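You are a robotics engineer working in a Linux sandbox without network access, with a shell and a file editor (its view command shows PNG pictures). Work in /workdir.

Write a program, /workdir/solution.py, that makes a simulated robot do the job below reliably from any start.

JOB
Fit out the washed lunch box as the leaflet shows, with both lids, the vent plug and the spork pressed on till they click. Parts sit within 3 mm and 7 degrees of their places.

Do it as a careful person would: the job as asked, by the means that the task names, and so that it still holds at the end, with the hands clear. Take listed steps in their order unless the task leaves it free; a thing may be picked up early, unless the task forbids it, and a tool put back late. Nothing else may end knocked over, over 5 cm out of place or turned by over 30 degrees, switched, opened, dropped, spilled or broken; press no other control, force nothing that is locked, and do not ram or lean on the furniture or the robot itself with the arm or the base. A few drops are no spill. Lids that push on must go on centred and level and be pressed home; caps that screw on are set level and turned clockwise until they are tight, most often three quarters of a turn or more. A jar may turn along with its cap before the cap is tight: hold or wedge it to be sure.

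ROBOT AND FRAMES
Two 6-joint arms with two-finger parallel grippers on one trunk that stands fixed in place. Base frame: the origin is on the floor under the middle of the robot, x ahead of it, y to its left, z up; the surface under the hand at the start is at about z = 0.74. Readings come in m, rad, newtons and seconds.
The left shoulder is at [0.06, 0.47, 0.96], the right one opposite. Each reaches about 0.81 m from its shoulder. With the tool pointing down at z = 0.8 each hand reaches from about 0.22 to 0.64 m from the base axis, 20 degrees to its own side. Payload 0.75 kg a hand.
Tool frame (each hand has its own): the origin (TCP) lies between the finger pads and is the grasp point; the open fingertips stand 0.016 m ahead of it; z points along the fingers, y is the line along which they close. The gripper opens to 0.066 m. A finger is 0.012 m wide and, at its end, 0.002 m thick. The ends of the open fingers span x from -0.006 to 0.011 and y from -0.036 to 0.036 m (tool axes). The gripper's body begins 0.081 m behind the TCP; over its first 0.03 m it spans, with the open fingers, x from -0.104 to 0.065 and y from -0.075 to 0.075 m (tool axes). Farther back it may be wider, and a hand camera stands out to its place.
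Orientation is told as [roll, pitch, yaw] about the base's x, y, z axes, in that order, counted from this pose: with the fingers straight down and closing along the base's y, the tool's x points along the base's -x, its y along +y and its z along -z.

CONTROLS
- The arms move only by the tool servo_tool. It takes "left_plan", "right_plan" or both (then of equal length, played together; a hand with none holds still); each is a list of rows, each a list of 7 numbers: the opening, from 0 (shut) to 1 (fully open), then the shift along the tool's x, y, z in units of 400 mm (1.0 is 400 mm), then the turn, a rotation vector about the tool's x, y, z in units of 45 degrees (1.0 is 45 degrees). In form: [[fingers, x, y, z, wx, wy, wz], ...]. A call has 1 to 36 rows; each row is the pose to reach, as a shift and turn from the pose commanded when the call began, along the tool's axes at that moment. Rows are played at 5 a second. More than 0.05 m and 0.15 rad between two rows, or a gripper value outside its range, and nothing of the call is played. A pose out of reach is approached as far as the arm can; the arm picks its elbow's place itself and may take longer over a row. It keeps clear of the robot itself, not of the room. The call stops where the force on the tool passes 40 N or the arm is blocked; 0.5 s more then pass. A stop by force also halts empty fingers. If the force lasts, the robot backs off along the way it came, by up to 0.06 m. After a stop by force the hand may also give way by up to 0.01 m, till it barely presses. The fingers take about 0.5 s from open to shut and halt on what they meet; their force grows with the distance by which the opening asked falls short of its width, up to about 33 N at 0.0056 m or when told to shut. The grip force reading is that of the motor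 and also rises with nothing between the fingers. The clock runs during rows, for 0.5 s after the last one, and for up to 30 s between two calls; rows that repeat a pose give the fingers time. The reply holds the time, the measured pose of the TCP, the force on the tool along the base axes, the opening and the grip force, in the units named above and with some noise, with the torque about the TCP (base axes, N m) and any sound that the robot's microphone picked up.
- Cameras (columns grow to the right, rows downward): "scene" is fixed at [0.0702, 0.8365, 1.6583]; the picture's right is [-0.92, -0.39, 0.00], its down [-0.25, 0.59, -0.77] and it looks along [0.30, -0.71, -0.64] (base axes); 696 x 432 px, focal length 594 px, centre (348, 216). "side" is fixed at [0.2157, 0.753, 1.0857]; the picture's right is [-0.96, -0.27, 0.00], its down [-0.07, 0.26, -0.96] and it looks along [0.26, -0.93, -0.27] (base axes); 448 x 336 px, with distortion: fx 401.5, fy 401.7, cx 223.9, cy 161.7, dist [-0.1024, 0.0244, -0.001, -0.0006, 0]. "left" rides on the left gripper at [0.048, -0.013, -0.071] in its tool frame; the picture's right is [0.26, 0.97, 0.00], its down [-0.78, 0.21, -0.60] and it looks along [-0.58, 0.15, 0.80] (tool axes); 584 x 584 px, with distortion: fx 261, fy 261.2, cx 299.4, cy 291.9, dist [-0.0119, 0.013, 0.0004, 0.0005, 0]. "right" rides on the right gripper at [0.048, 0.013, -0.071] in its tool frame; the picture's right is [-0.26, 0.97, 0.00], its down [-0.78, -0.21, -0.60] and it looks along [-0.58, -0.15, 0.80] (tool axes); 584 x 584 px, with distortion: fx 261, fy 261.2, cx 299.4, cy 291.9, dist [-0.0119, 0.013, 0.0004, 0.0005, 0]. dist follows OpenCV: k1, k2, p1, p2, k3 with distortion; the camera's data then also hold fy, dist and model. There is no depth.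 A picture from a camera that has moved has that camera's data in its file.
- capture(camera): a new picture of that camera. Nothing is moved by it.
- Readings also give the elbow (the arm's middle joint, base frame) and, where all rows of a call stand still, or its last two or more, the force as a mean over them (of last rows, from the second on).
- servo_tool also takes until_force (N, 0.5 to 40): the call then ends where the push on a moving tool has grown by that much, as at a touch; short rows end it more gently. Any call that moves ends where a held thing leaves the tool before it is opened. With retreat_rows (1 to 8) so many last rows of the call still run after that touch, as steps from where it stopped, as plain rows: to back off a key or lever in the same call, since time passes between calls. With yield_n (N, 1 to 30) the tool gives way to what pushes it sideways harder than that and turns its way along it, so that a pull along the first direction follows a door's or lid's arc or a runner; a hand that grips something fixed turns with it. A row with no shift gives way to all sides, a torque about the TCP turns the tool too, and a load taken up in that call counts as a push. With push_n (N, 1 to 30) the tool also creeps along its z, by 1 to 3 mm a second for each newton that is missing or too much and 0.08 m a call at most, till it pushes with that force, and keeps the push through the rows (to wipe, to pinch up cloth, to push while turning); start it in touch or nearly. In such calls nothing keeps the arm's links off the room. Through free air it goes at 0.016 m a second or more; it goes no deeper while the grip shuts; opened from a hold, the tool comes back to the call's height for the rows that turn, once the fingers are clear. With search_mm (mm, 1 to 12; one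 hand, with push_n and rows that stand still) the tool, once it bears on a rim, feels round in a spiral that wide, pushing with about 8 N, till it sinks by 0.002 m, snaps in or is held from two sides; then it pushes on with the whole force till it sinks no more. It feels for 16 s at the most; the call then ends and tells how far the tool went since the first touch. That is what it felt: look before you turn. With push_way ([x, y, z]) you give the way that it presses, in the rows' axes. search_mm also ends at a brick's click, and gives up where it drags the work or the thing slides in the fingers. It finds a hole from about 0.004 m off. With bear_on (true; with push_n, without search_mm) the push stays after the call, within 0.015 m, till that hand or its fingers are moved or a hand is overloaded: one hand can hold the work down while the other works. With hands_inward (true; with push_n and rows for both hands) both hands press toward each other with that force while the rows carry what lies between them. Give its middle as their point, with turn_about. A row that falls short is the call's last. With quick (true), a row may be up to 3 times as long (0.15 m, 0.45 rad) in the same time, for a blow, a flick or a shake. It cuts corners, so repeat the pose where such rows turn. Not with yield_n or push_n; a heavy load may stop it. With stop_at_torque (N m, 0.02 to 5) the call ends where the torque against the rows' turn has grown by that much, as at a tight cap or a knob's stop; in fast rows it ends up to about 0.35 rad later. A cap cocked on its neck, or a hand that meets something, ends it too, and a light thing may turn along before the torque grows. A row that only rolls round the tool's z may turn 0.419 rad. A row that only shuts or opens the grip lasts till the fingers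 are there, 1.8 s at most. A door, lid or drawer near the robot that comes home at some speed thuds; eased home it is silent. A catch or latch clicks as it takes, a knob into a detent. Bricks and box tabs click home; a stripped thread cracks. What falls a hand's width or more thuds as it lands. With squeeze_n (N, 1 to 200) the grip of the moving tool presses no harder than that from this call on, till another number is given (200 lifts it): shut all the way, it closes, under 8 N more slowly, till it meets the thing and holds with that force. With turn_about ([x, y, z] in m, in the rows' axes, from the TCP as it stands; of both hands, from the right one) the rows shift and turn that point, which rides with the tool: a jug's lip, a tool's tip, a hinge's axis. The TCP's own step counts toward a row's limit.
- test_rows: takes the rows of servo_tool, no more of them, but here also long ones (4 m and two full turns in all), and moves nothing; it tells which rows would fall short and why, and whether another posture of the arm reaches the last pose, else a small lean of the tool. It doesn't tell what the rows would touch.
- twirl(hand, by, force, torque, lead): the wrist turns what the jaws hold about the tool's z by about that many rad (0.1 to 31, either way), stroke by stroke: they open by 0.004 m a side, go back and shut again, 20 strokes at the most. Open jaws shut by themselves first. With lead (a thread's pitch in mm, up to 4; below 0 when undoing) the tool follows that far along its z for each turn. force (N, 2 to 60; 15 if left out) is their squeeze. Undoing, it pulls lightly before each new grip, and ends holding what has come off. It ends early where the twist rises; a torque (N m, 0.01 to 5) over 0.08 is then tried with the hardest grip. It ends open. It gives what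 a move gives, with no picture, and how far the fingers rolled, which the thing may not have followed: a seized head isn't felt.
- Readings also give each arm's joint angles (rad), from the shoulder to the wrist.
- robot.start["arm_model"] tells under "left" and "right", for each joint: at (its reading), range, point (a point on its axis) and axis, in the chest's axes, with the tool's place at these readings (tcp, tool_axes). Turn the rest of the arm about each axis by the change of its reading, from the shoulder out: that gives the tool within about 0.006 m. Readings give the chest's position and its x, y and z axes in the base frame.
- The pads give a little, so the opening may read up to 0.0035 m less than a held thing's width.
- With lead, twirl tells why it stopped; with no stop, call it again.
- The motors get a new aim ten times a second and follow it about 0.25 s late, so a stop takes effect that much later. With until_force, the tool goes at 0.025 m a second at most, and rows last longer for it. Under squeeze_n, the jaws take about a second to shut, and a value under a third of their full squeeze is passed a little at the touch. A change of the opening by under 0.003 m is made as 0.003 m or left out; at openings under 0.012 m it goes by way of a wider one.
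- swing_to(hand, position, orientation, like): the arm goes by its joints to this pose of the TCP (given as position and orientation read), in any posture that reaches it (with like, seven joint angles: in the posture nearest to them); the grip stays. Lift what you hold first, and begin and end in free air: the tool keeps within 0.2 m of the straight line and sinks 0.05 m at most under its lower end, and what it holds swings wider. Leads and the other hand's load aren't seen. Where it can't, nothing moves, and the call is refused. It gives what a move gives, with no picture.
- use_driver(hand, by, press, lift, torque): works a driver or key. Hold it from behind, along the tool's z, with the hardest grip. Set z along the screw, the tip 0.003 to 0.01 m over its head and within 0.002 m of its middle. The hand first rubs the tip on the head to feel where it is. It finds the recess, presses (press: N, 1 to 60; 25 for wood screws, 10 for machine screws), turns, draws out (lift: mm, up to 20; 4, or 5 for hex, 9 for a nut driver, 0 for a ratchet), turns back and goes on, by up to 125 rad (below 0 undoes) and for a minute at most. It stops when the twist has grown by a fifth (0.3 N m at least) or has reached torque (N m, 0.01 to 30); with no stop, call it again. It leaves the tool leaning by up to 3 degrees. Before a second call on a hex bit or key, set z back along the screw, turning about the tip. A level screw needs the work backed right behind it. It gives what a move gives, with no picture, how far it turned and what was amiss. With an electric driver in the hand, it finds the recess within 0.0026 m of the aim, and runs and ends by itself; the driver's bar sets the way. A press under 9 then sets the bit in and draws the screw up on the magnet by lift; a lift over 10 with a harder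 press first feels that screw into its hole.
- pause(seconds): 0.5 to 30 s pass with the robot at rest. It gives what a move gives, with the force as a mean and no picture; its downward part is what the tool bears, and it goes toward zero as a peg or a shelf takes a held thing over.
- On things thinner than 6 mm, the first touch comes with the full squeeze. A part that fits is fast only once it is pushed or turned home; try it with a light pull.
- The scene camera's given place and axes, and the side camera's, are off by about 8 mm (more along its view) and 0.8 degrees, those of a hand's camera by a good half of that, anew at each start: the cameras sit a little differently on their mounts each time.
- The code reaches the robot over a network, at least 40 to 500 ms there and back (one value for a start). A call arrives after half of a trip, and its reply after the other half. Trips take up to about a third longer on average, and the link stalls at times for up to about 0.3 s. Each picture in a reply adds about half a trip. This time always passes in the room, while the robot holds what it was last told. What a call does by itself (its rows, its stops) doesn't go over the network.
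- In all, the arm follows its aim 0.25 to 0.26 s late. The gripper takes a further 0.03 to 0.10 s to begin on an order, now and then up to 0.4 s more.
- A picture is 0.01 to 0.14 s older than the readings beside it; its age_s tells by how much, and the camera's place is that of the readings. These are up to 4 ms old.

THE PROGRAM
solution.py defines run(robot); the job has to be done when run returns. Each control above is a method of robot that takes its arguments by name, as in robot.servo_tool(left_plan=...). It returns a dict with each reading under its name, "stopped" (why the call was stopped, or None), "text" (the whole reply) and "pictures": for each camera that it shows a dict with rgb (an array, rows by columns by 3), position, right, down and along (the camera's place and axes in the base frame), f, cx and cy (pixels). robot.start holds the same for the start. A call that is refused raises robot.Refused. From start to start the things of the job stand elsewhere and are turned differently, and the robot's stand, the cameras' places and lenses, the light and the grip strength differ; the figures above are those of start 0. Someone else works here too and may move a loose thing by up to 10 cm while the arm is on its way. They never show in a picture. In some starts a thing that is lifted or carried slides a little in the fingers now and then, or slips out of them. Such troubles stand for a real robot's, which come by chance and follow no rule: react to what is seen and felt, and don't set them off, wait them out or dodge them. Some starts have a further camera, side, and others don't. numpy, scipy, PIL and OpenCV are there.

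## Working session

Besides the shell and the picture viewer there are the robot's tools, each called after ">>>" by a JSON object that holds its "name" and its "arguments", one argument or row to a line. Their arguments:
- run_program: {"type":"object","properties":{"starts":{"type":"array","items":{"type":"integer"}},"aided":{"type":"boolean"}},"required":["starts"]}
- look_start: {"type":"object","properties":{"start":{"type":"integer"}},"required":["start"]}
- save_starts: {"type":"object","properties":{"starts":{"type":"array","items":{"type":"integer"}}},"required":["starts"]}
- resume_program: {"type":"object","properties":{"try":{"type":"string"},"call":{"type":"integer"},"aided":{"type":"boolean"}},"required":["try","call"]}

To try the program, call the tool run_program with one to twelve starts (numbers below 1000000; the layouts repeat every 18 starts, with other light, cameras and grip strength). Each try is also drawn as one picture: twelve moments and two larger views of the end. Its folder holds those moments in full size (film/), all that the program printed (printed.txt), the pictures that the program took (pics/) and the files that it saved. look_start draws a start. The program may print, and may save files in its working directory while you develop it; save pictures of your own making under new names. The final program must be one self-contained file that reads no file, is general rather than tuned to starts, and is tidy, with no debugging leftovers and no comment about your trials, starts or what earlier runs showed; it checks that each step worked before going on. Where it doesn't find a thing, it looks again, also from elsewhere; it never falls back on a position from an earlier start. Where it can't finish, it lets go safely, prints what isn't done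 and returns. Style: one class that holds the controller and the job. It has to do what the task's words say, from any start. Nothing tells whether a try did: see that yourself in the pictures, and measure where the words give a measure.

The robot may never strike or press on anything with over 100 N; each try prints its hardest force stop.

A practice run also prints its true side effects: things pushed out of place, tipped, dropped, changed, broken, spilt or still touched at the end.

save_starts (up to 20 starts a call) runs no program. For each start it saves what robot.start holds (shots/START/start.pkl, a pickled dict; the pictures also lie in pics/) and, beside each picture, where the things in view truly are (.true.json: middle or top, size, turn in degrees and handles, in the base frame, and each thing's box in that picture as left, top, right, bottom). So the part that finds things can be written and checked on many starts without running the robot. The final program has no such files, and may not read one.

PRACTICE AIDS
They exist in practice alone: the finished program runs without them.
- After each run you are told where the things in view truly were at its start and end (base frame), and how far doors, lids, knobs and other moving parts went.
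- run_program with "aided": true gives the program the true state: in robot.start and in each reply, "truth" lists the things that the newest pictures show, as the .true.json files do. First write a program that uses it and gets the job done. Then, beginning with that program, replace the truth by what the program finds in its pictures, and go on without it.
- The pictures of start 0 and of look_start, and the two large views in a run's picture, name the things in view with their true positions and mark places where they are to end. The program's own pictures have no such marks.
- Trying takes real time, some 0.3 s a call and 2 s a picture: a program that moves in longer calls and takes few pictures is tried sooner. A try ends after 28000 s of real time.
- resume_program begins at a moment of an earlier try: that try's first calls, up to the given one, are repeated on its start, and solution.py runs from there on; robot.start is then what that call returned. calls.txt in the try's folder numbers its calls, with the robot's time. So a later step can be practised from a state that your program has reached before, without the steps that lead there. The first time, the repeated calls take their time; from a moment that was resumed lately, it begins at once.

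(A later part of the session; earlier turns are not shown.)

View /workdir/view/a.png

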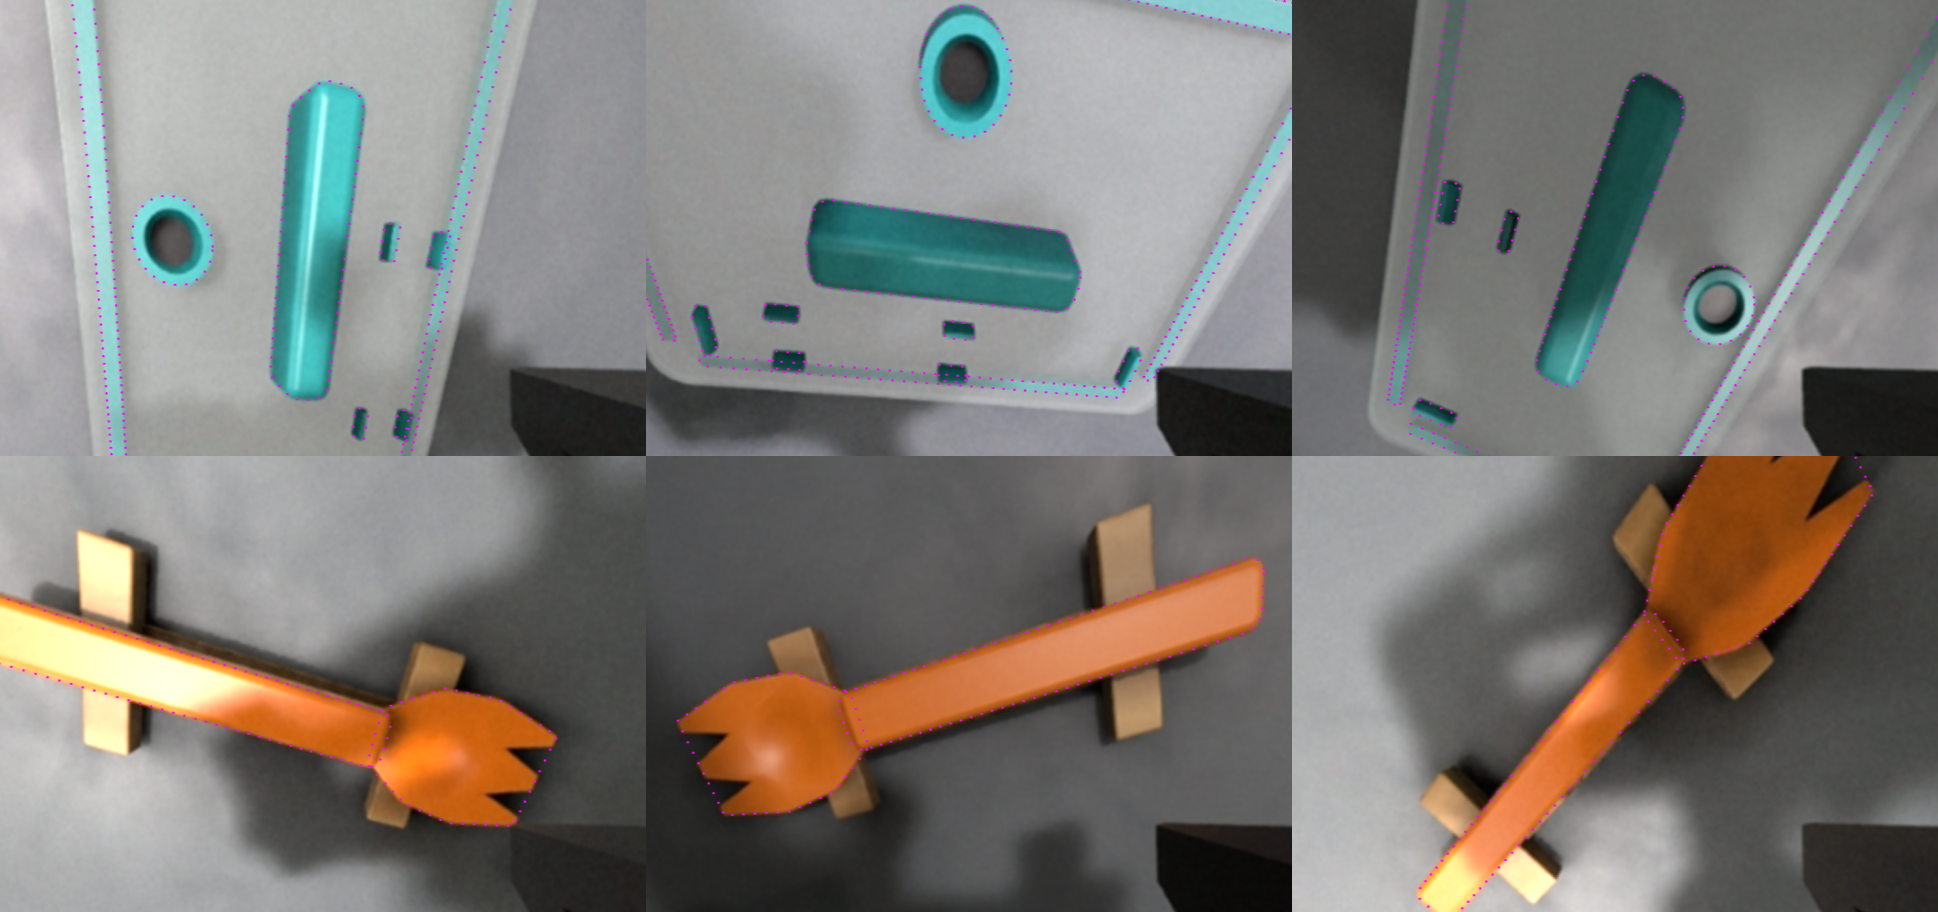

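```bash
cd /workdir; ls; ls tools src runs; wc -l src/*; cat src/a_head.py
```

```text
pics
runs
shots
solution.py
src
start0
tools
view
runs:
002_start5
003_start0
004_start15
005_start12
006_start11
006_start3
006_start4
007_start11
007_start3
007_start4
008_start0
009_start0
009_start10
009_start3
010_start4
011_start4

src:
a_head.py
b2_const.py
b_shapes.py
c_core.py
d_survey.py

tools:
__pycache__
build.sh
bundle.py
c1.py
c2.py
col.py
dev.py
devjob.py
f1.py
f2.py
f3.py
job.py
lay.py
lay2.py
meas.py
mont.py
o1.py
o2.py
o3.py
o4.py
o5.py
off.py
plan.py
showlog.py
t1.py
t2.py
t3.py
t4.py
t5.py
t6.py
vis.py
  187 src/a_head.py
   16 src/b2_const.py
   33 src/b_shapes.py
  401 src/c_core.py
  144 src/d_survey.py
  781 total
"""Fit out the lunch box as its leaflet shows.

Poses are 4 x 4 matrices in metres. The shapes of the things are given in millimetres, in frames
at the middle of their undersides. The hand cameras fit these shapes to the pictures; the same
fits tell how far the arms truly are from their readings.
"""
from types import SimpleNamespace

import cv2
import numpy as np
from numpy.linalg import inv, norm
from scipy.optimize import least_squares

MM = 0.001
DEG = np.pi / 180
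TABLE = 0.74
HANDS = ("left", "right")

# ---------------------------------------------------------------- geometry


def turn(vector):
    """Rotation matrices of rotation vectors."""
    vector = np.asarray(vector, float)
    angle = norm(vector, axis=-1)[..., None, None]
    cross = np.cross(np.eye(3), vector[..., None, :])
    return (np.eye(3) + np.sinc(angle / np.pi) * cross
            + 0.5 * np.sinc(angle / (2 * np.pi)) ** 2 * cross @ cross)


def turn_of(matrix):
    """Rotation vector of a rotation by less than half a turn."""
    axis = 0.5 * (matrix[[2, 0, 1], [1, 2, 0]] - matrix[[1, 2, 0], [2, 0, 1]])
    return axis / np.sinc(np.arctan2(norm(axis), 0.5 * (np.trace(matrix) - 1)) / np.pi)


def about(axis, angle):
    """Rotation about the x (0), y (1) or z (2) axis."""
    return turn(np.multiply.outer(angle, np.eye(3)[axis]))


def frame(rotation=np.eye(3), position=(0, 0, 0)):
    shape = np.broadcast_shapes(np.shape(rotation)[:-2], np.shape(position)[:-1])
    pose = np.zeros(shape + (4, 4))
    pose[..., :3, :3], pose[..., :3, 3], pose[..., 3, 3] = rotation, position, 1
    return pose


def level(x, y, z=TABLE, yaw=0.0):
    return frame(about(2, yaw), np.stack(np.broadcast_arrays(x, y, z), -1))


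def nudge(step):
    """Pose of a shift and a rotation vector."""
    return frame(turn(step[3:]), step[:3])


def step_of(pose):
    return np.r_[pose[:3, 3], turn_of(pose[:3, :3])]


def raised(pose, height):
    return frame(position=(0, 0, height)) @ pose


def apply(pose, points):
    return points @ np.swapaxes(pose[..., :3, :3], -1, -2) + pose[..., None, :3, 3]


def yaw_of(pose):
    return np.arctan2(pose[..., 1, 0], pose[..., 0, 0])


def lean_of(pose):
    return np.arccos(np.clip(pose[..., 2, 2], -1, 1))


def flatten(pose, z=None):
    return level(pose[0, 3], pose[1, 3], pose[2, 3] if z is None else z, yaw_of(pose))


def wrap(angle):
    return (angle + np.pi) % (2 * np.pi) - np.pi


def ramp(value, low, high):
    return np.clip((value - low) / (high - low), 0, 1)


# ---------------------------------------------------------------- arms

SHOULDER = {"left": np.array([0.06, 0.47, 0.96]), "right": np.array([0.06, -0.47, 0.96])}
UPPER_ARM, UPPER_BEND, FOREARM, WRIST_TO_TOOL = np.hypot(0.3, 0.06), np.arctan2(0.06, 0.3), 0.3, 0.1997
JOINT_LOW = np.array([-1.6, -1.1, 0.42, -1.7, 0.25, -2.75])
JOINT_HIGH = np.array([1.6, 1.16, 3.0, 1.7, 2.1, 2.75])
STIFFNESS = np.array([80.0, 390, 320, 45, 105, 50])
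DOWN = np.diag([-1.0, 1, -1])
FULL_OPENING = 0.066
PAD = np.array([0.0034, 0, 0.016])      # middle of the fingertips in the tool frame


def tool_pose(hand, joints):
    """Waist, shoulder, elbow, forearm roll, wrist pitch and tool roll to the tool's pose."""
    q = np.moveaxis(joints, -1, 0)
    waist = about(2, q[0])
    forearm = waist @ about(1, q[1] + q[2])
    tool = forearm @ about(2, q[3]) @ about(1, q[4]) @ about(2, q[5])
    upper = waist @ about(1, q[1] + UPPER_BEND)
    return frame(tool, SHOULDER[hand] + UPPER_ARM * upper[..., 2] + FOREARM * forearm[..., 2]
                 + WRIST_TO_TOOL * tool[..., 2])


def joints_of(hand, pose):
    """Inverse of tool_pose; out of reach the elbow comes out straight."""
    x, y, z = np.moveaxis(pose[..., :3, 3] - WRIST_TO_TOOL * pose[..., :3, 2] - SHOULDER[hand], -1, 0)
    bend = (x * x + y * y + z * z - UPPER_ARM ** 2 - FOREARM ** 2) / (2 * UPPER_ARM * FOREARM)
    waist, elbow = np.arctan2(y, x), np.arccos(np.clip(bend, -1, 1))
    shoulder = (np.arctan2(np.hypot(x, y), z)
                - np.arctan2(FOREARM * np.sin(elbow), UPPER_ARM + FOREARM * np.cos(elbow)))
    wrist = about(1, -shoulder - elbow) @ about(2, -waist) @ pose[..., :3, :3]
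    return np.stack([waist, shoulder - UPPER_BEND, elbow + UPPER_BEND,
                     np.arctan2(wrist[..., 1, 2], wrist[..., 0, 2]), lean_of(wrist),
                     np.arctan2(wrist[..., 2, 1], -wrist[..., 2, 0])], -1)


def jacobian(hand, joints):
    """Motion of the TCP by each joint."""
    moved = tool_pose(hand, joints + 1e-6 * np.eye(6))[:, :3, 3]
    return (moved - tool_pose(hand, joints)[:3, 3]).T / 1e-6


def pointing(yaw, lean=0.0, toward=0.0):
    """Tool down and turned by yaw, with the fingertips then leant toward an azimuth."""
    return about(2, toward) @ about(1, -lean) @ about(2, yaw - toward) @ DOWN


def finger(opening, side, part):
    """Corners of a finger's tapered end, or of its root, in the tool frame."""
    sections = {"end": ((16, -1.6, 8.3, 0, 1.8), (-24, -15.4, 16.6, 3.6, 18.4)),
                "shank": ((-24, -15.4, 16.6, 1, 18.4), (-45, -21, 22, 1, 26)),
                "root": ((-33, 10, 19, 0, 21), (-40, 10, 25, 0, 23), (-47, -21, 28, 0, 26),
                         (-62, -21, 28, 0, 34))}[part]
    return np.array([(x * MM, side * (opening / 2 + y * MM), z * MM) for z, x0, x1, y0, y1 in sections
                     for x in (x0, x1) for y in (y0, y1)])


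# ---------------------------------------------------------------- shapes

# hue, its tolerance (degrees), and the saturations between which a pixel comes to count
COLOURS = {"teal": (180, 18, 0.1, 0.5), "pale teal": (176, 26, 0.09, 0.2),
           "green": (72, 16, 0.4, 0.6), "yellow": (44, 7.5, 0.55, 0.7),
           "blue": (215, 14, 0.25, 0.45), "red": (5, 9, 0.35, 0.55),
           "orange": (24, 9, 0.5, 0.66), "wood": (31, 9, 0.25, 0.4), "pink": (343, 12, 0.17, 0.32)}


def circle(radius, z, x=0, y=0):
    angle = np.linspace(0, 2 * np.pi, 40, endpoint=False)
    return np.c_[x + radius * np.cos(angle), y + radius * np.sin(angle), np.full(40, z)] * MM


def rounded(half_x, half_y, radius, z, x=0, y=0):
    angle = (np.arange(4)[:, None] + np.linspace(0, 1, 5)).ravel() * np.pi / 2
    corner = np.repeat([(1, 1), (-1, 1), (-1, -1), (1, -1)], 5, 0) * (half_x - radius, half_y - radius)
    return np.c_[corner + radius * np.c_[np.cos(angle), np.sin(angle)] + (x, y), np.full(20, z)] * MM


def block(x, y, z):
    """Corners of a block from its ranges."""
    return np.array([(a, b, c) for a in x for b in y for c in z], float) * MM


def lump(colour, *points):
    """A convex piece, seen by its outline."""
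    return SimpleNamespace(colour=colour, points=np.vstack(points), hole=False)


def hole(colour, *points):
    """A convex piece or an opening, seen by the colour round it."""
    return SimpleNamespace(colour=colour, points=np.vstack(points), hole=True)


def shape(pieces, solids, symmetry):
    """Solids are blocks that hide and obstruct; symmetry is the least turn that changes nothing."""
    bounds = np.array([(solid.min(0), solid.max(0)) for solid in solids])
    return SimpleNamespace(pieces=pieces, solids=bounds, symmetry=symmetry,
                           size=bounds[:, 1].max(0) - bounds[:, 0].min(0))
```

```bash
cd /workdir; cat src/b_shapes.py src/b2_const.py; cat tools/build.sh
```

```text
def divider(colour, half, *ribs):
    plate = block((-half, half), (-1.5, 1.5), (0, 36))
    tab = np.vstack([block((-17, 17), (-1.5, 1.5), (36,)), block((-13, 13), (-1.5, 1.5), (48,))])
    return shape([lump(colour, piece) for piece in (plate, tab, *ribs)], [plate, tab, *ribs],
                 360 if ribs else 180)


SHAPES = {
    "box": shape(
        [lump("teal", rounded(93, 59, 9.8, 60), rounded(93, 59, 9.5, 4.8)),
         hole("teal", circle(23.2, 11.8, 49, -29), circle(23.2, 3, 49, -29))],
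        [block((-93, 93), y, (0, 60)) for y in ((-59, -56.5), (56.5, 59))]
        + [block(x, (-59, 59), (0, 60)) for x in ((-93, -90.5), (90.5, 93))], 360),
    "pot": shape([lump("white", circle(19, 40)), hole("white", circle(16, 40))],
                 [block((-19, 19), (-19, 19), (0, 40))], 0),
    "pot lid": shape([lump("red", circle(22.5, 0), circle(22.5, 12))],
                     [block((-22.5, 22.5), (-22.5, 22.5), (0, 12))], 0),
    "long divider": divider("green", 55.5, block((-4.5, 4.5), (-7.5, -1.5), (0, 36))),
    "short divider": divider("yellow", 39.5),
    "ice pack": shape([lump("blue", rounded(21, 47, 4, 3), rounded(21, 47, 4, 19), rounded(18, 44, 2, 22),
                            rounded(18, 44, 2, 0))], [block((-21, 21), (-47, 47), (0, 22))], 180),
    "lid": shape([lump("teal", rounded(35, 7, 3, 10), rounded(35, 7, 3, 33)),
                  lump("teal", circle(11, 10, 0, 38), circle(11, 18, 0, 38))],
                 [block((-95, 95), (-61, 61), (0, 10)), block((-35, 35), (-7, 7), (10, 34))], 360),
    "plug": shape([lump("pink", circle(10, 0), circle(10, 20))], [block((-10, 10), (-10, 10), (0, 20))], 0),
    "spork": shape([lump("orange", block((-70, 25), (-6, 6), (0, 8))),
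                    lump("orange", block((25, 70), (-14, 14), (3, 8)))],
                   [block((-70, 70), (-16, 16), (0, 11))], 360),
    "rack": shape([lump("wood", block((-62, 62), (-45, 45), (0, 10)))],
                  [block((-62, 62), (-45, 45), (0, 10))], 180),
}

ROW_UNITS = np.array([0.4] * 3 + [np.pi / 4] * 3)
MOUNT_SPREAD = np.array([3 * MM, 3 * MM, 7 * MM, 0.4 * DEG, 0.4 * DEG, 0.4 * DEG])
MOUNT_FLOOR = np.array([0.3 * MM, 0.3 * MM, 0.4 * MM, 0.12 * DEG, 0.12 * DEG, 0.12 * DEG])
ERROR_SPREAD = np.r_[np.array([1.2, 0.4, 0.4, 4, 2.5, 0.8]) * DEG, 6 * MM, 6 * MM, 4 * MM, MOUNT_SPREAD]
SIGHTING_FLOOR = np.array([0.4 * MM, 0.4 * MM, 0.4 * MM, 0.15 * DEG, 0.15 * DEG, 0.15 * DEG])
STANDING = np.array([10 * MM, 10 * MM, 0.7 * MM, 0.3 * DEG, 0.3 * DEG, 10 * DEG])
LOOSE = np.array([20 * MM, 20 * MM, 20 * MM, 5 * DEG, 5 * DEG, 10 * DEG])

FEET = {"long divider": (0.01,), "short divider": (0.01,), "spork": (0.012, 0)}
WORKSPACE = np.array([(0.2, -0.62), (0.74, 0.48)])
SAFE_HEIGHT = 0.9
LEAFLET_SLOPE = 0.4
PARKED = {hand: frame(pointing(0), (0.36, SHOULDER[hand][1], 1.02)) for hand in HANDS}
GRIPPER_BODY = np.vstack([block((-104, 0), (-25, 25), (-135, -81)), block((-25, 25), (-75, 75), (-111, -70)),
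                          block((0, 68), (-28, 28), (-100, -58)), block((-2, 9), (-35, 35), (16,))])

cd /workdir/src; cat $(ls [a-z]*_*.py | sort -t_ -k1,1) > /workdir/tools/job.py
```

```bash
cd /workdir; cat src/c_core.py
```

```text
class LunchBoxJob:
    def __init__(self, robot):
        self.robot = robot
        self.reading = robot.start
        self.arms = {hand: self.new_arm(hand) for hand in HANDS}
        self.where = {}             # last known poses of the things
        self.sightings = []         # poses of the box in the hand cameras, for the calibration
        self.epoch = 0              # counts the times the box may have been shifted
        self.sounds = ""
        self.leaflet = self.table_edge = None

    def new_arm(self, hand):
        """Errors are 6 joint offsets, a shift of the shoulder and 6 of the camera's mount."""
        pose = self.read_pose(hand)
        return SimpleNamespace(
            aim=pose, goal=pose, lag=np.zeros(6), opening=self.reading[hand + "_width"], held=None, grip=None,
            mount=inv(pose) @ self.picture_pose(self.robot.start["pictures"][hand]),
            cast=np.ones(3, np.float32), errors=np.zeros(15), mount_seen=np.zeros(6), mount_weight=np.diag(1 / MOUNT_SPREAD))

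    # ------------------------------------------------------------ readings and true poses

    def read_pose(self, hand):
        roll, pitch, yaw = self.reading[hand + "_orientation"]
        return frame(about(2, yaw) @ about(1, pitch) @ about(0, roll) @ DOWN, self.reading[hand + "_position"])

    @staticmethod
    def picture_pose(picture):
        u, _, v = np.linalg.svd(np.stack([picture["right"], picture["down"], picture["along"]], 1))
        return frame(u @ v, picture["position"])

    def true_pose(self, hand, joints, errors=None):
        errors = self.arms[hand].errors if errors is None else errors
        return frame(position=errors[6:9]) @ tool_pose(hand, joints + errors[:6])

    def joints_for(self, hand, pose):
        """The joint readings at which the tool truly has this pose."""
        errors = self.arms[hand].errors
        return joints_of(hand, frame(position=-errors[6:9]) @ pose) - errors[:6]

    def joints(self, hand):
        return joints_of(hand, self.read_pose(hand))

    def tool(self, hand):
        return self.true_pose(hand, self.joints(hand))

    def camera(self, view):
        arm = self.arms[view.hand]
        return self.true_pose(view.hand, view.joints) @ arm.mount @ nudge(arm.errors[9:])

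    def slack(self, hand, pose):
        """How far the joints stay from their limits; negative out of reach."""
        joints = self.joints_for(hand, pose)
        return np.minimum(joints - JOINT_LOW, JOINT_HIGH - joints).min(-1)

    # ------------------------------------------------------------ motion

    def play(self, hand, path, openings=None, **options):
        """Command a list of joint positions; tells whether it ran to its end."""
        arm = self.arms[hand]
        poses = tool_pose(hand, np.array(path))
        openings = [arm.opening] * len(poses) if openings is None else openings
        for first in range(0, len(poses), 36):
            batch = list(zip(poses, openings))[first:first + 36]
            rows = [np.r_[np.clip(opening / FULL_OPENING, 0, 1), step_of(inv(arm.aim) @ pose) / ROW_UNITS].tolist()
                    for pose, opening in batch]
            self.reading = self.robot.servo_tool(**{hand + "_plan": rows}, **options)
            self.sounds += self.reading["text"].lower()
            arm.aim, arm.opening = batch[-1]
            if self.reading["stopped"]:
                arm.aim, arm.goal, arm.lag = self.read_pose(hand), self.tool(hand), np.zeros(6)
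                return False
        return True

    def follow(self, hand, waypoints, stride=0.04, **options):
        """Go through joint positions in rows that are short enough, and come to rest."""
        path = [joints_of(hand, self.arms[hand].aim)]
        for waypoint in waypoints:
            line = tool_pose(hand, np.linspace(path[-1], waypoint, 9))
            steps = np.array([step_of(step) for step in inv(line[:-1]) @ line[1:]])
            rows = 8 * max(norm(steps[:, :3], axis=1).max() / stride, norm(steps[:, 3:], axis=1).max() / 0.135)
            path += list(np.linspace(path[-1], waypoint, int(rows) + 2)[1:])
        return self.play(hand, path[1:] + path[-1:], **options)

    def expect_lag(self, hand, joints, travel):
        """Each joint trails its aim, by more where it lifts the arm."""
        arm = self.arms[hand]
        lever = norm(tool_pose(hand, joints)[:2, 3] - SHOULDER[hand][:2])
        middle = np.array([0, 0.003 + 0.033 * lever, 0.008, 0, 0, 0])
        half = np.array([0.0025, 0.005 + 0.019 * lever, 0.006, 0.002, 0.002, 0.002])
        arm.lag = arm.lag + ramp(abs(travel), 0.002, 0.008) * (middle - np.sign(travel) * half - arm.lag)

    def move(self, hand, *goals):
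        """Go by the joints through free air."""
        arm, waypoints = self.arms[hand], []
        last = self.joints(hand)
        for goal in goals:
            joints = self.joints_for(hand, goal)
            self.expect_lag(hand, joints, joints - last)
            waypoints.append(joints - arm.lag)
            last = joints
        arm.goal = goals[-1]
        return self.follow(hand, waypoints)

    def slide(self, hand, goal, stride=0.02):
        """Go along a straight line."""
        arm = self.arms[hand]
        start, step = arm.goal, step_of(inv(arm.goal) @ goal)
        count = int(norm(step[:3]) / (0.7 * stride)) + 1
        path = self.joints_for(hand, np.array([start @ nudge(step * k / count) for k in range(count + 1)]))
        before = arm.lag
        self.expect_lag(hand, path[-1], path[-1] - path[0])
        change = (arm.lag - before) * (np.sign(arm.lag - before) != np.sign(path[-1] - path[0]))
        arm.goal, arm.lag = goal, before + change
        return self.follow(hand, [path[0] - arm.lag] + list(path[1:] - arm.lag), stride=0.045)

    def settle(self, hand, tolerance=0.4 * MM, tries=7):
        """Work the tool onto its goal against the joints' friction; returns what it is off sideways."""
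        arm = self.arms[hand]
        target = self.joints_for(hand, arm.goal)
        for attempt in range(tries + 1):
            off = self.tool(hand)[:3, 3] - arm.goal[:3, 3]
            askew = norm(turn_of(self.tool(hand)[:3, :3].T @ arm.goal[:3, :3]))
            if attempt == tries or (norm(off[:2]) < tolerance and abs(off[2]) < 3 * tolerance and askew < 0.012):
                return norm(off[:2])
            arm.lag = arm.lag + self.joints(hand) - target
            self.follow(hand, [target - arm.lag])

    def set_opening(self, hand, opening, **options):
        aim = joints_of(hand, self.arms[hand].aim)
        self.play(hand, [aim] * 3, [opening] * 3, **options)
        return self.reading[hand + "_width"]

    # ------------------------------------------------------------ pictures

    def look(self, hand):
        """A white-balanced picture of the hand's camera, with the fingers masked."""
        picture = self.robot.capture(camera=hand)["pictures"][hand]
        return self.view_of(hand, picture, self.reading[hand + "_width"])

    def view_of(self, hand, picture, opening):
        image = picture["rgb"].astype(np.float32)
        grey = image[::4, ::4].reshape(-1, 3)
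        grey = grey[(np.ptp(grey, axis=1) < 0.25 * grey.max(1)) & (grey.min(1) > 40) & (grey.max(1) < 230)]
        if len(grey) > 2500:
            self.arms[hand].cast = np.median(grey / grey.mean(1, keepdims=True), 0)
        image = cv2.GaussianBlur(image / self.arms[hand].cast, (0, 0), 0.7)
        view = SimpleNamespace(
            hand=hand, image=image, hsv=cv2.cvtColor(image, cv2.COLOR_RGB2HSV), maps={}, opening=opening,
            joints=joints_of(hand, self.picture_pose(picture) @ inv(self.arms[hand].mount)),
            focal=np.array([picture["f"], picture.get("fy", picture["f"])]),
            centre=np.array([picture["cx"], picture["cy"]]) - 0.5, distortion=picture.get("dist", np.zeros(5)))
        self.mask_fingers(view)
        return view

    def mask_fingers(self, view):
        arm = self.arms[view.hand]
        seen_from = inv(arm.mount @ nudge(arm.errors[9:]))
        fingers = [apply(seen_from, finger(view.opening, side, part))
                   for side in (-1, 1) for part in ("end", "shank", "root")]
        view.fingers = cv2.dilate(self.paint(view, fingers), np.ones((7, 7), np.uint8))

    @staticmethod
    def project(view, points):
        """Pixels of points in the camera's frame."""
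        x, y = np.moveaxis(points[..., :2] / np.maximum(points[..., 2:], 0.004), -1, 0)
        k1, k2, p1, p2, k3 = view.distortion
        square = np.minimum(x * x + y * y, 3)
        radial = 1 + square * (k1 + square * (k2 + square * k3))
        return view.centre + view.focal * np.stack([x * radial + 2 * p1 * x * y + p2 * (square + 2 * x * x),
                                                    y * radial + 2 * p2 * x * y + p1 * (square + 2 * y * y)], -1)

    def ground(self, view, pixels, height):
        """Where the rays of these pixels meet a level plane."""
        camera = self.camera(view)
        rays = np.c_[(pixels - view.centre) / view.focal, np.ones(len(pixels))]
        for _ in range(2):
            rays[:, :2] += (pixels - self.project(view, rays)) / view.focal
        rays = rays @ camera[:3, :3].T
        return camera[:3, 3] + rays * ((height - camera[2, 3]) / np.minimum(rays[:, 2:], -0.05))

    def paint(self, view, lumps):
        """Mask of convex point sets in the camera's frame."""
        mask = np.zeros(view.image.shape[:2], np.uint8)
        for points in lumps:
            corners = np.round(8 * self.project(view, points)).astype(np.int32)
            cv2.fillConvexPoly(mask, cv2.convexHull(corners), 1, shift=3)
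        return mask

    @staticmethod
    def sample(image, pixels):
        pixels = pixels.astype(np.float32).reshape(len(pixels), -1, 2)
        return cv2.remap(image, pixels, None, cv2.INTER_LINEAR, borderMode=cv2.BORDER_REPLICATE)

    @staticmethod
    def colour_map(view, colour):
        """How well each pixel has this colour, from 0 to 1."""
        if colour not in view.maps:
            hue, saturation, value = cv2.split(view.hsv)
            if colour == "white":
                around = cv2.morphologyEx(value, cv2.MORPH_OPEN, np.ones((13, 13), np.uint8))
                match = ramp(value / (around + 5), 1.1, 1.4) * ramp(saturation, 0.33, 0.23)
            else:
                middle, tolerance, pale, full = COLOURS[colour]
                match = (ramp(abs((hue - middle + 180) % 360 - 180), 1.3 * tolerance, 0.7 * tolerance)
                         * ramp(saturation, pale, full) * ramp(saturation * value, 4, 9))
            view.maps[colour] = match.astype(np.float32)
        return view.maps[colour]

    # ------------------------------------------------------------ fitting shapes to pictures

    def outline(self, view, points, seen_from):
        """Points every few pixels along a convex piece's outline, their pixels and outward normals."""
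        local = apply(seen_from, points)
        hull = cv2.convexHull(np.float32(1000 * local[:, :2] / np.maximum(local[:, 2:], 0.004)), returnPoints=False)
        corners = points[np.r_[hull[:, 0], hull[0]]]
        length = norm(np.diff(np.clip(self.project(view, apply(seen_from, corners)), -600, 1200), axis=0), axis=1)
        marks = np.r_[0, np.cumsum(length)]
        along = np.arange(1.5, marks[-1], 3.0)
        index = np.searchsorted(marks, along) - 1
        edge = corners[index + 1] - corners[index]
        spots = corners[index] + edge * ((along - marks[index]) / length[index])[:, None]
        pixels = self.project(view, apply(seen_from, spots))
        tangent = self.project(view, apply(seen_from, spots + 0.01 * edge)) - pixels
        normals = tangent[:, ::-1] * (1, -1) / (norm(tangent, axis=1, keepdims=True) + 1e-12)
        inside = ((pixels > 5) & (pixels < np.array(view.image.shape[1::-1]) - 6)).all(1)
        inside &= apply(seen_from, spots)[:, 2] > 0.01
        return spots[inside], pixels[inside], normals[inside]

    def scene(self):
        """Poses of all things, the held ones too."""
        held = {arm.held: self.tool(hand) @ inv(arm.grip) for hand, arm in self.arms.items() if arm.held}
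        return {**self.where, **held}

    @staticmethod
    def hidden(eye, points, scene):
        """Which points lie behind a solid; a solid does not hide its own surface."""
        behind = np.zeros(len(points), bool)
        for name, pose in scene.items():
            low, high = SHAPES[name].solids[:, None, 0] - MM, SHAPES[name].solids[:, None, 1] + MM
            start, ends = apply(inv(pose), eye[None]), apply(inv(pose), points)
            near, far = (low - start) / (ends - start + 1e-12), (high - start) / (ends - start + 1e-12)
            enters, leaves = np.minimum(near, far).max(-1), np.maximum(near, far).min(-1)
            behind |= ((enters < leaves) & (leaves > 0) & (leaves < 1)).any(0)
        return behind

    def find_edges(self, view, pixels, normals, colour, reach):
        """How far along each normal the colour ends, to a fraction of a pixel; nan where it does not."""
        steps = np.arange(-reach - 3, reach + 3.1, 0.5)
        line = pixels[:, None] + normals[:, None] * steps[:, None]
        profile, offsets, rows = self.sample(view.image, line), steps[6:-6], np.arange(len(pixels))
        if colour in ("white", "dark"):
            shade = profile.mean(-1) * (1 if colour == "white" else -1)
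            slope = (shade[:, 4:-8] - shade[:, 8:-4]) / (abs(shade[:, 6:-6]) + 15)
            score, least = slope, 0.08
        else:
            match = self.sample(self.colour_map(view, colour), line)
            score, least = (match[:, 1:-11] + match[:, 3:-9] - match[:, 9:-3] - match[:, 11:-1]) / 2, 0.3
        best = np.argmax(score * np.exp(-0.5 * (offsets / reach) ** 2), 1)
        if colour not in ("white", "dark"):
            contrast = profile[rows, best + 1] - profile[rows, best + 11]
            shade = np.einsum("nkc,nc->nk", profile, contrast - contrast.mean(1, keepdims=True))
            slope = shade[:, 4:-8] - shade[:, 8:-4]
        peak = np.argmax(np.where(abs(offsets - offsets[best, None]) < 1.6, slope, -np.inf), 1)
        peak = np.clip(peak, 1, len(offsets) - 2)
        before, top, after = (slope[rows, peak + k] for k in (-1, 0, 1))
        offset = offsets[peak] + 0.5 * np.clip(0.5 * (before - after) / np.minimum(before - 2 * top + after, -1e-9), -1, 1)
        return np.where(score[rows, best] > least, offset, np.nan)

    def match(self, view, pieces, pose, reach, scene):
        """Visible outline points of the pieces, the edges found for them, their normals and pieces."""
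        camera = self.camera(view)
        seen_from, found = inv(camera) @ pose, [np.zeros((0, 8))]
        lumps = [apply(seen_from, piece.points) for piece in pieces if not piece.hole]
        body = self.paint(view, lumps).astype(np.float32)
        for number, piece in enumerate(pieces):
            spots, pixels, normals = self.outline(view, piece.points, seen_from)
            if not piece.colour or not len(spots):
                continue
            clear = ~self.hidden(camera[:3, 3], apply(pose, spots), scene)
            if piece.colour != "dark":
                clear &= self.sample(view.fingers, pixels)[:, 0] == 0
            if not piece.hole:
                clear &= self.sample(body, pixels + 2.5 * normals)[:, 0] < 0.5
            spots, pixels, normals = spots[clear], pixels[clear], normals[clear] * (-1 if piece.hole else 1)
            if len(spots):
                edges = pixels + normals * self.find_edges(view, pixels, normals, piece.colour, reach)[:, None]
                found.append(np.c_[spots, edges, normals, np.full(len(spots), number)])
        return np.split(np.vstack(found), [3, 5, 7], axis=1)

    def fit_pieces(self, view, pieces, pose, spread, scene, pivot=None, reaches=(8, 4, 2.5, 2.5)):
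        """Refine a pose on the picture's edges. Spread is how far it may be off along and about
        the pivot's axes. Support is the share of the visible outline that agrees with the result."""
        pivot = pose if pivot is None else pivot
        seen_from, inner, step = inv(self.camera(view)) @ pivot, inv(pivot) @ pose, np.zeros(6)
        for reach in reaches:
            spots, edges, normals, numbers = self.match(view, pieces, pivot @ nudge(step) @ inner, reach, scene)
            for _ in range(4):
                trials = np.array([seen_from @ nudge(step + d) @ inner for d in 1e-6 * np.eye(7, 6, -1)])
                misses = ((self.project(view, apply(trials, spots)) - edges) * normals).sum(-1)
                miss, slopes = np.nan_to_num(misses[0], nan=99), np.nan_to_num(misses[1:] - misses[0]) / 1e-6
                weight = 1 / (1 + (miss / max(0.7, reach / 3)) ** 2) ** 2
                weight /= 0.25 * max(1, weight.sum() / 60)
                information = slopes * weight @ slopes.T + np.diag(spread ** -2)
                step = step - np.linalg.solve(information, slopes @ (weight * miss) + step / spread ** 2)
        agrees = abs(miss) < 1.1
        return SimpleNamespace(pose=pivot @ nudge(step) @ inner, step=step, information=information,
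                               doubt=np.sqrt(np.diag(inv(information))), count=int(agrees.sum()),
                               support=agrees.sum() / (len(miss) + 2), agrees=agrees, numbers=numbers[:, 0],
                               edges=edges)

    def fit(self, view, name, pose, spread=None, **options):
        scene = {**self.scene(), name: pose}
        return self.fit_pieces(view, SHAPES[name].pieces, pose, STANDING if spread is None else spread,
                               scene, **options)

    def slide_over(self, view, name, pose, radius):
        """Shift a thing's silhouette over the picture; returns the best score and pose."""
        seen_from, pieces = inv(self.camera(view)) @ pose, SHAPES[name].pieces
        colour = pieces[0].colour
        lumps = [apply(seen_from, piece.points) for piece in pieces if not piece.hole and piece.colour == colour]
        body = self.paint(view, lumps)
        x, y, width, height = cv2.boundingRect(cv2.dilate(body, np.ones((9, 9), np.uint8)))
        if body.sum() < 30:
            return 0, pose
        holes = [apply(seen_from, piece.points) for piece in pieces if piece.hole]
        body = (body & ~self.paint(view, holes))[y:y + height, x:x + width]
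        template = (1.7 * body - 0.7 * cv2.dilate(body, np.ones((7, 7), np.uint8))).astype(np.float32)
        middle = apply(seen_from, pieces[0].points.mean(0, keepdims=True))
        pad = int(np.clip(radius * view.focal[0] / max(middle[0, 2], 0.03), 3, 80))
        evidence = np.pad((2 * ramp(self.colour_map(view, colour), 0.1, 0.6) - 1) * (1 - view.fingers), pad)
        scores = cv2.matchTemplate(evidence[y:y + height + 2 * pad, x:x + width + 2 * pad], template, cv2.TM_CCORR)
        _, score, _, corner = cv2.minMaxLoc(scores)
        pixel = self.project(view, middle)
        start, end = self.ground(view, np.vstack([pixel, pixel + np.array(corner) - pad]),
                                 pose[2, 3] + pieces[0].points[:, 2].mean())
        return score / abs(template).sum(), frame(position=end - start) @ pose

    def search(self, view, name, pose, radius, yaws=(0,), spread=None):
        """Fit a thing that may be off by this radius and by these turns."""
        guesses = [self.slide_over(view, name, pose @ frame(about(2, yaw)), radius) for yaw in yaws]
        best = self.slide_over(view, name, max(guesses, key=lambda guess: guess[0])[1], radius / 3)[1]
        return max((self.fit(view, name, guess, spread) for guess in (pose, best)), key=lambda fit: fit.count)

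    # ------------------------------------------------------------ calibration

    def calibrate_camera(self, views):
        """Tell where the camera sits on its mount from the outlines of the open fingers."""
        arm, opening = self.arms[views[0].hand], views[0].opening
        view = SimpleNamespace(**{**vars(views[0]), "image": np.mean([view.image for view in views], 0)})
        ends = [lump("dark", finger(opening, side, "end")) for side in (-1, 1)]
        shanks = [lump(None, finger(opening, side, "shank")) for side in (-1, 1)]
        seen_from, camera = inv(arm.mount), self.camera(view)
        spots, _, normals = map(np.vstack, zip(*(self.outline(view, end.points, seen_from) for end in ends)))
        spots, normals = spots[spots[:, 2] > -0.018][::2], normals[spots[:, 2] > -0.018][::2]
        shifts = np.mgrid[-8:9, -8:9, -18:19:2].reshape(3, -1).T * MM
        pixels, shade = self.project(view, apply(seen_from, spots) - shifts[:, None]), view.image.mean(-1)
        contrast = self.sample(shade, pixels + 2.5 * normals) - self.sample(shade, pixels - 2.5 * normals)
        tool = camera @ frame(position=-shifts[np.clip(contrast, -20, 20).mean(1).argmax()]) @ seen_from
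        fit = self.fit_pieces(view, ends + shanks, tool, MOUNT_SPREAD, {}, pivot=camera, reaches=(4, 3, 2.5))
        if fit.support > 0.55:
            arm.mount_weight = np.linalg.cholesky(inv(inv(fit.information) + np.diag(MOUNT_FLOOR ** 2))).T
            arm.mount_seen = arm.errors[9:] = step_of(seen_from @ inv(fit.pose) @ camera)
        for view in views:
            self.mask_fingers(view)

    def note_box(self, view, fit):
        """Keep a good sighting of the box on the table for the calibration."""
        if fit.support > 0.6 and fit.count > 80:
            self.sightings.append(SimpleNamespace(
                hand=view.hand, joints=view.joints, box=inv(self.camera(view)) @ fit.pose, epoch=self.epoch,
                doubt=np.hypot(2 * fit.doubt, SIGHTING_FLOOR)))

    def calibrate(self):
        """Find the arms' errors: in every sighting the box stands level on the table, and from one
        sighting to the next it stays where it is, unless somebody has moved it."""
        seen = self.sightings
        if not seen:
            return
        joints, boxes, doubt = (np.array([getattr(s, key) for s in seen]) for key in ("joints", "box", "doubt"))
        linked = np.diff([s.epoch for s in seen]) == 0
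        link_doubt = np.hypot(doubt[1:], doubt[:-1])[:, [0, 1, 5]]

        def misses(scaled):
            poses, priors = np.zeros_like(boxes), []
            for hand, errors in zip(HANDS, scaled.reshape(2, -1) * ERROR_SPREAD):
                arm, own = self.arms[hand], np.array([s.hand == hand for s in seen])
                poses[own] = self.true_pose(hand, joints[own], errors) @ arm.mount @ nudge(errors[9:]) @ boxes[own]
                priors += [errors[:9] / ERROR_SPREAD[:9], arm.mount_weight @ (errors[9:] - arm.mount_seen)]
            unlevel = np.c_[poses[:, 2, 3] - TABLE, poses[:, 2, 1], poses[:, 2, 0]] / doubt[:, 2:5]
            moves = inv(poses[:-1]) @ poses[1:]
            moved = np.c_[moves[:, :2, 3], np.sin(2 * yaw_of(moves)) / 2] / link_doubt
            data = np.vstack([unlevel, moved[linked]])
            size = norm(data, axis=1, keepdims=True) / softness + 1e-9
            return np.concatenate([(data * np.sqrt(np.log1p(size ** 2)) / size).ravel()] + priors)

        scaled = np.concatenate([self.arms[hand].errors / ERROR_SPREAD for hand in HANDS])
        for softness in (10, 2):
            scaled = least_squares(misses, scaled, max_nfev=12).x
        for hand, errors in zip(HANDS, scaled.reshape(2, -1) * ERROR_SPREAD):
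            self.arms[hand].errors = errors
```

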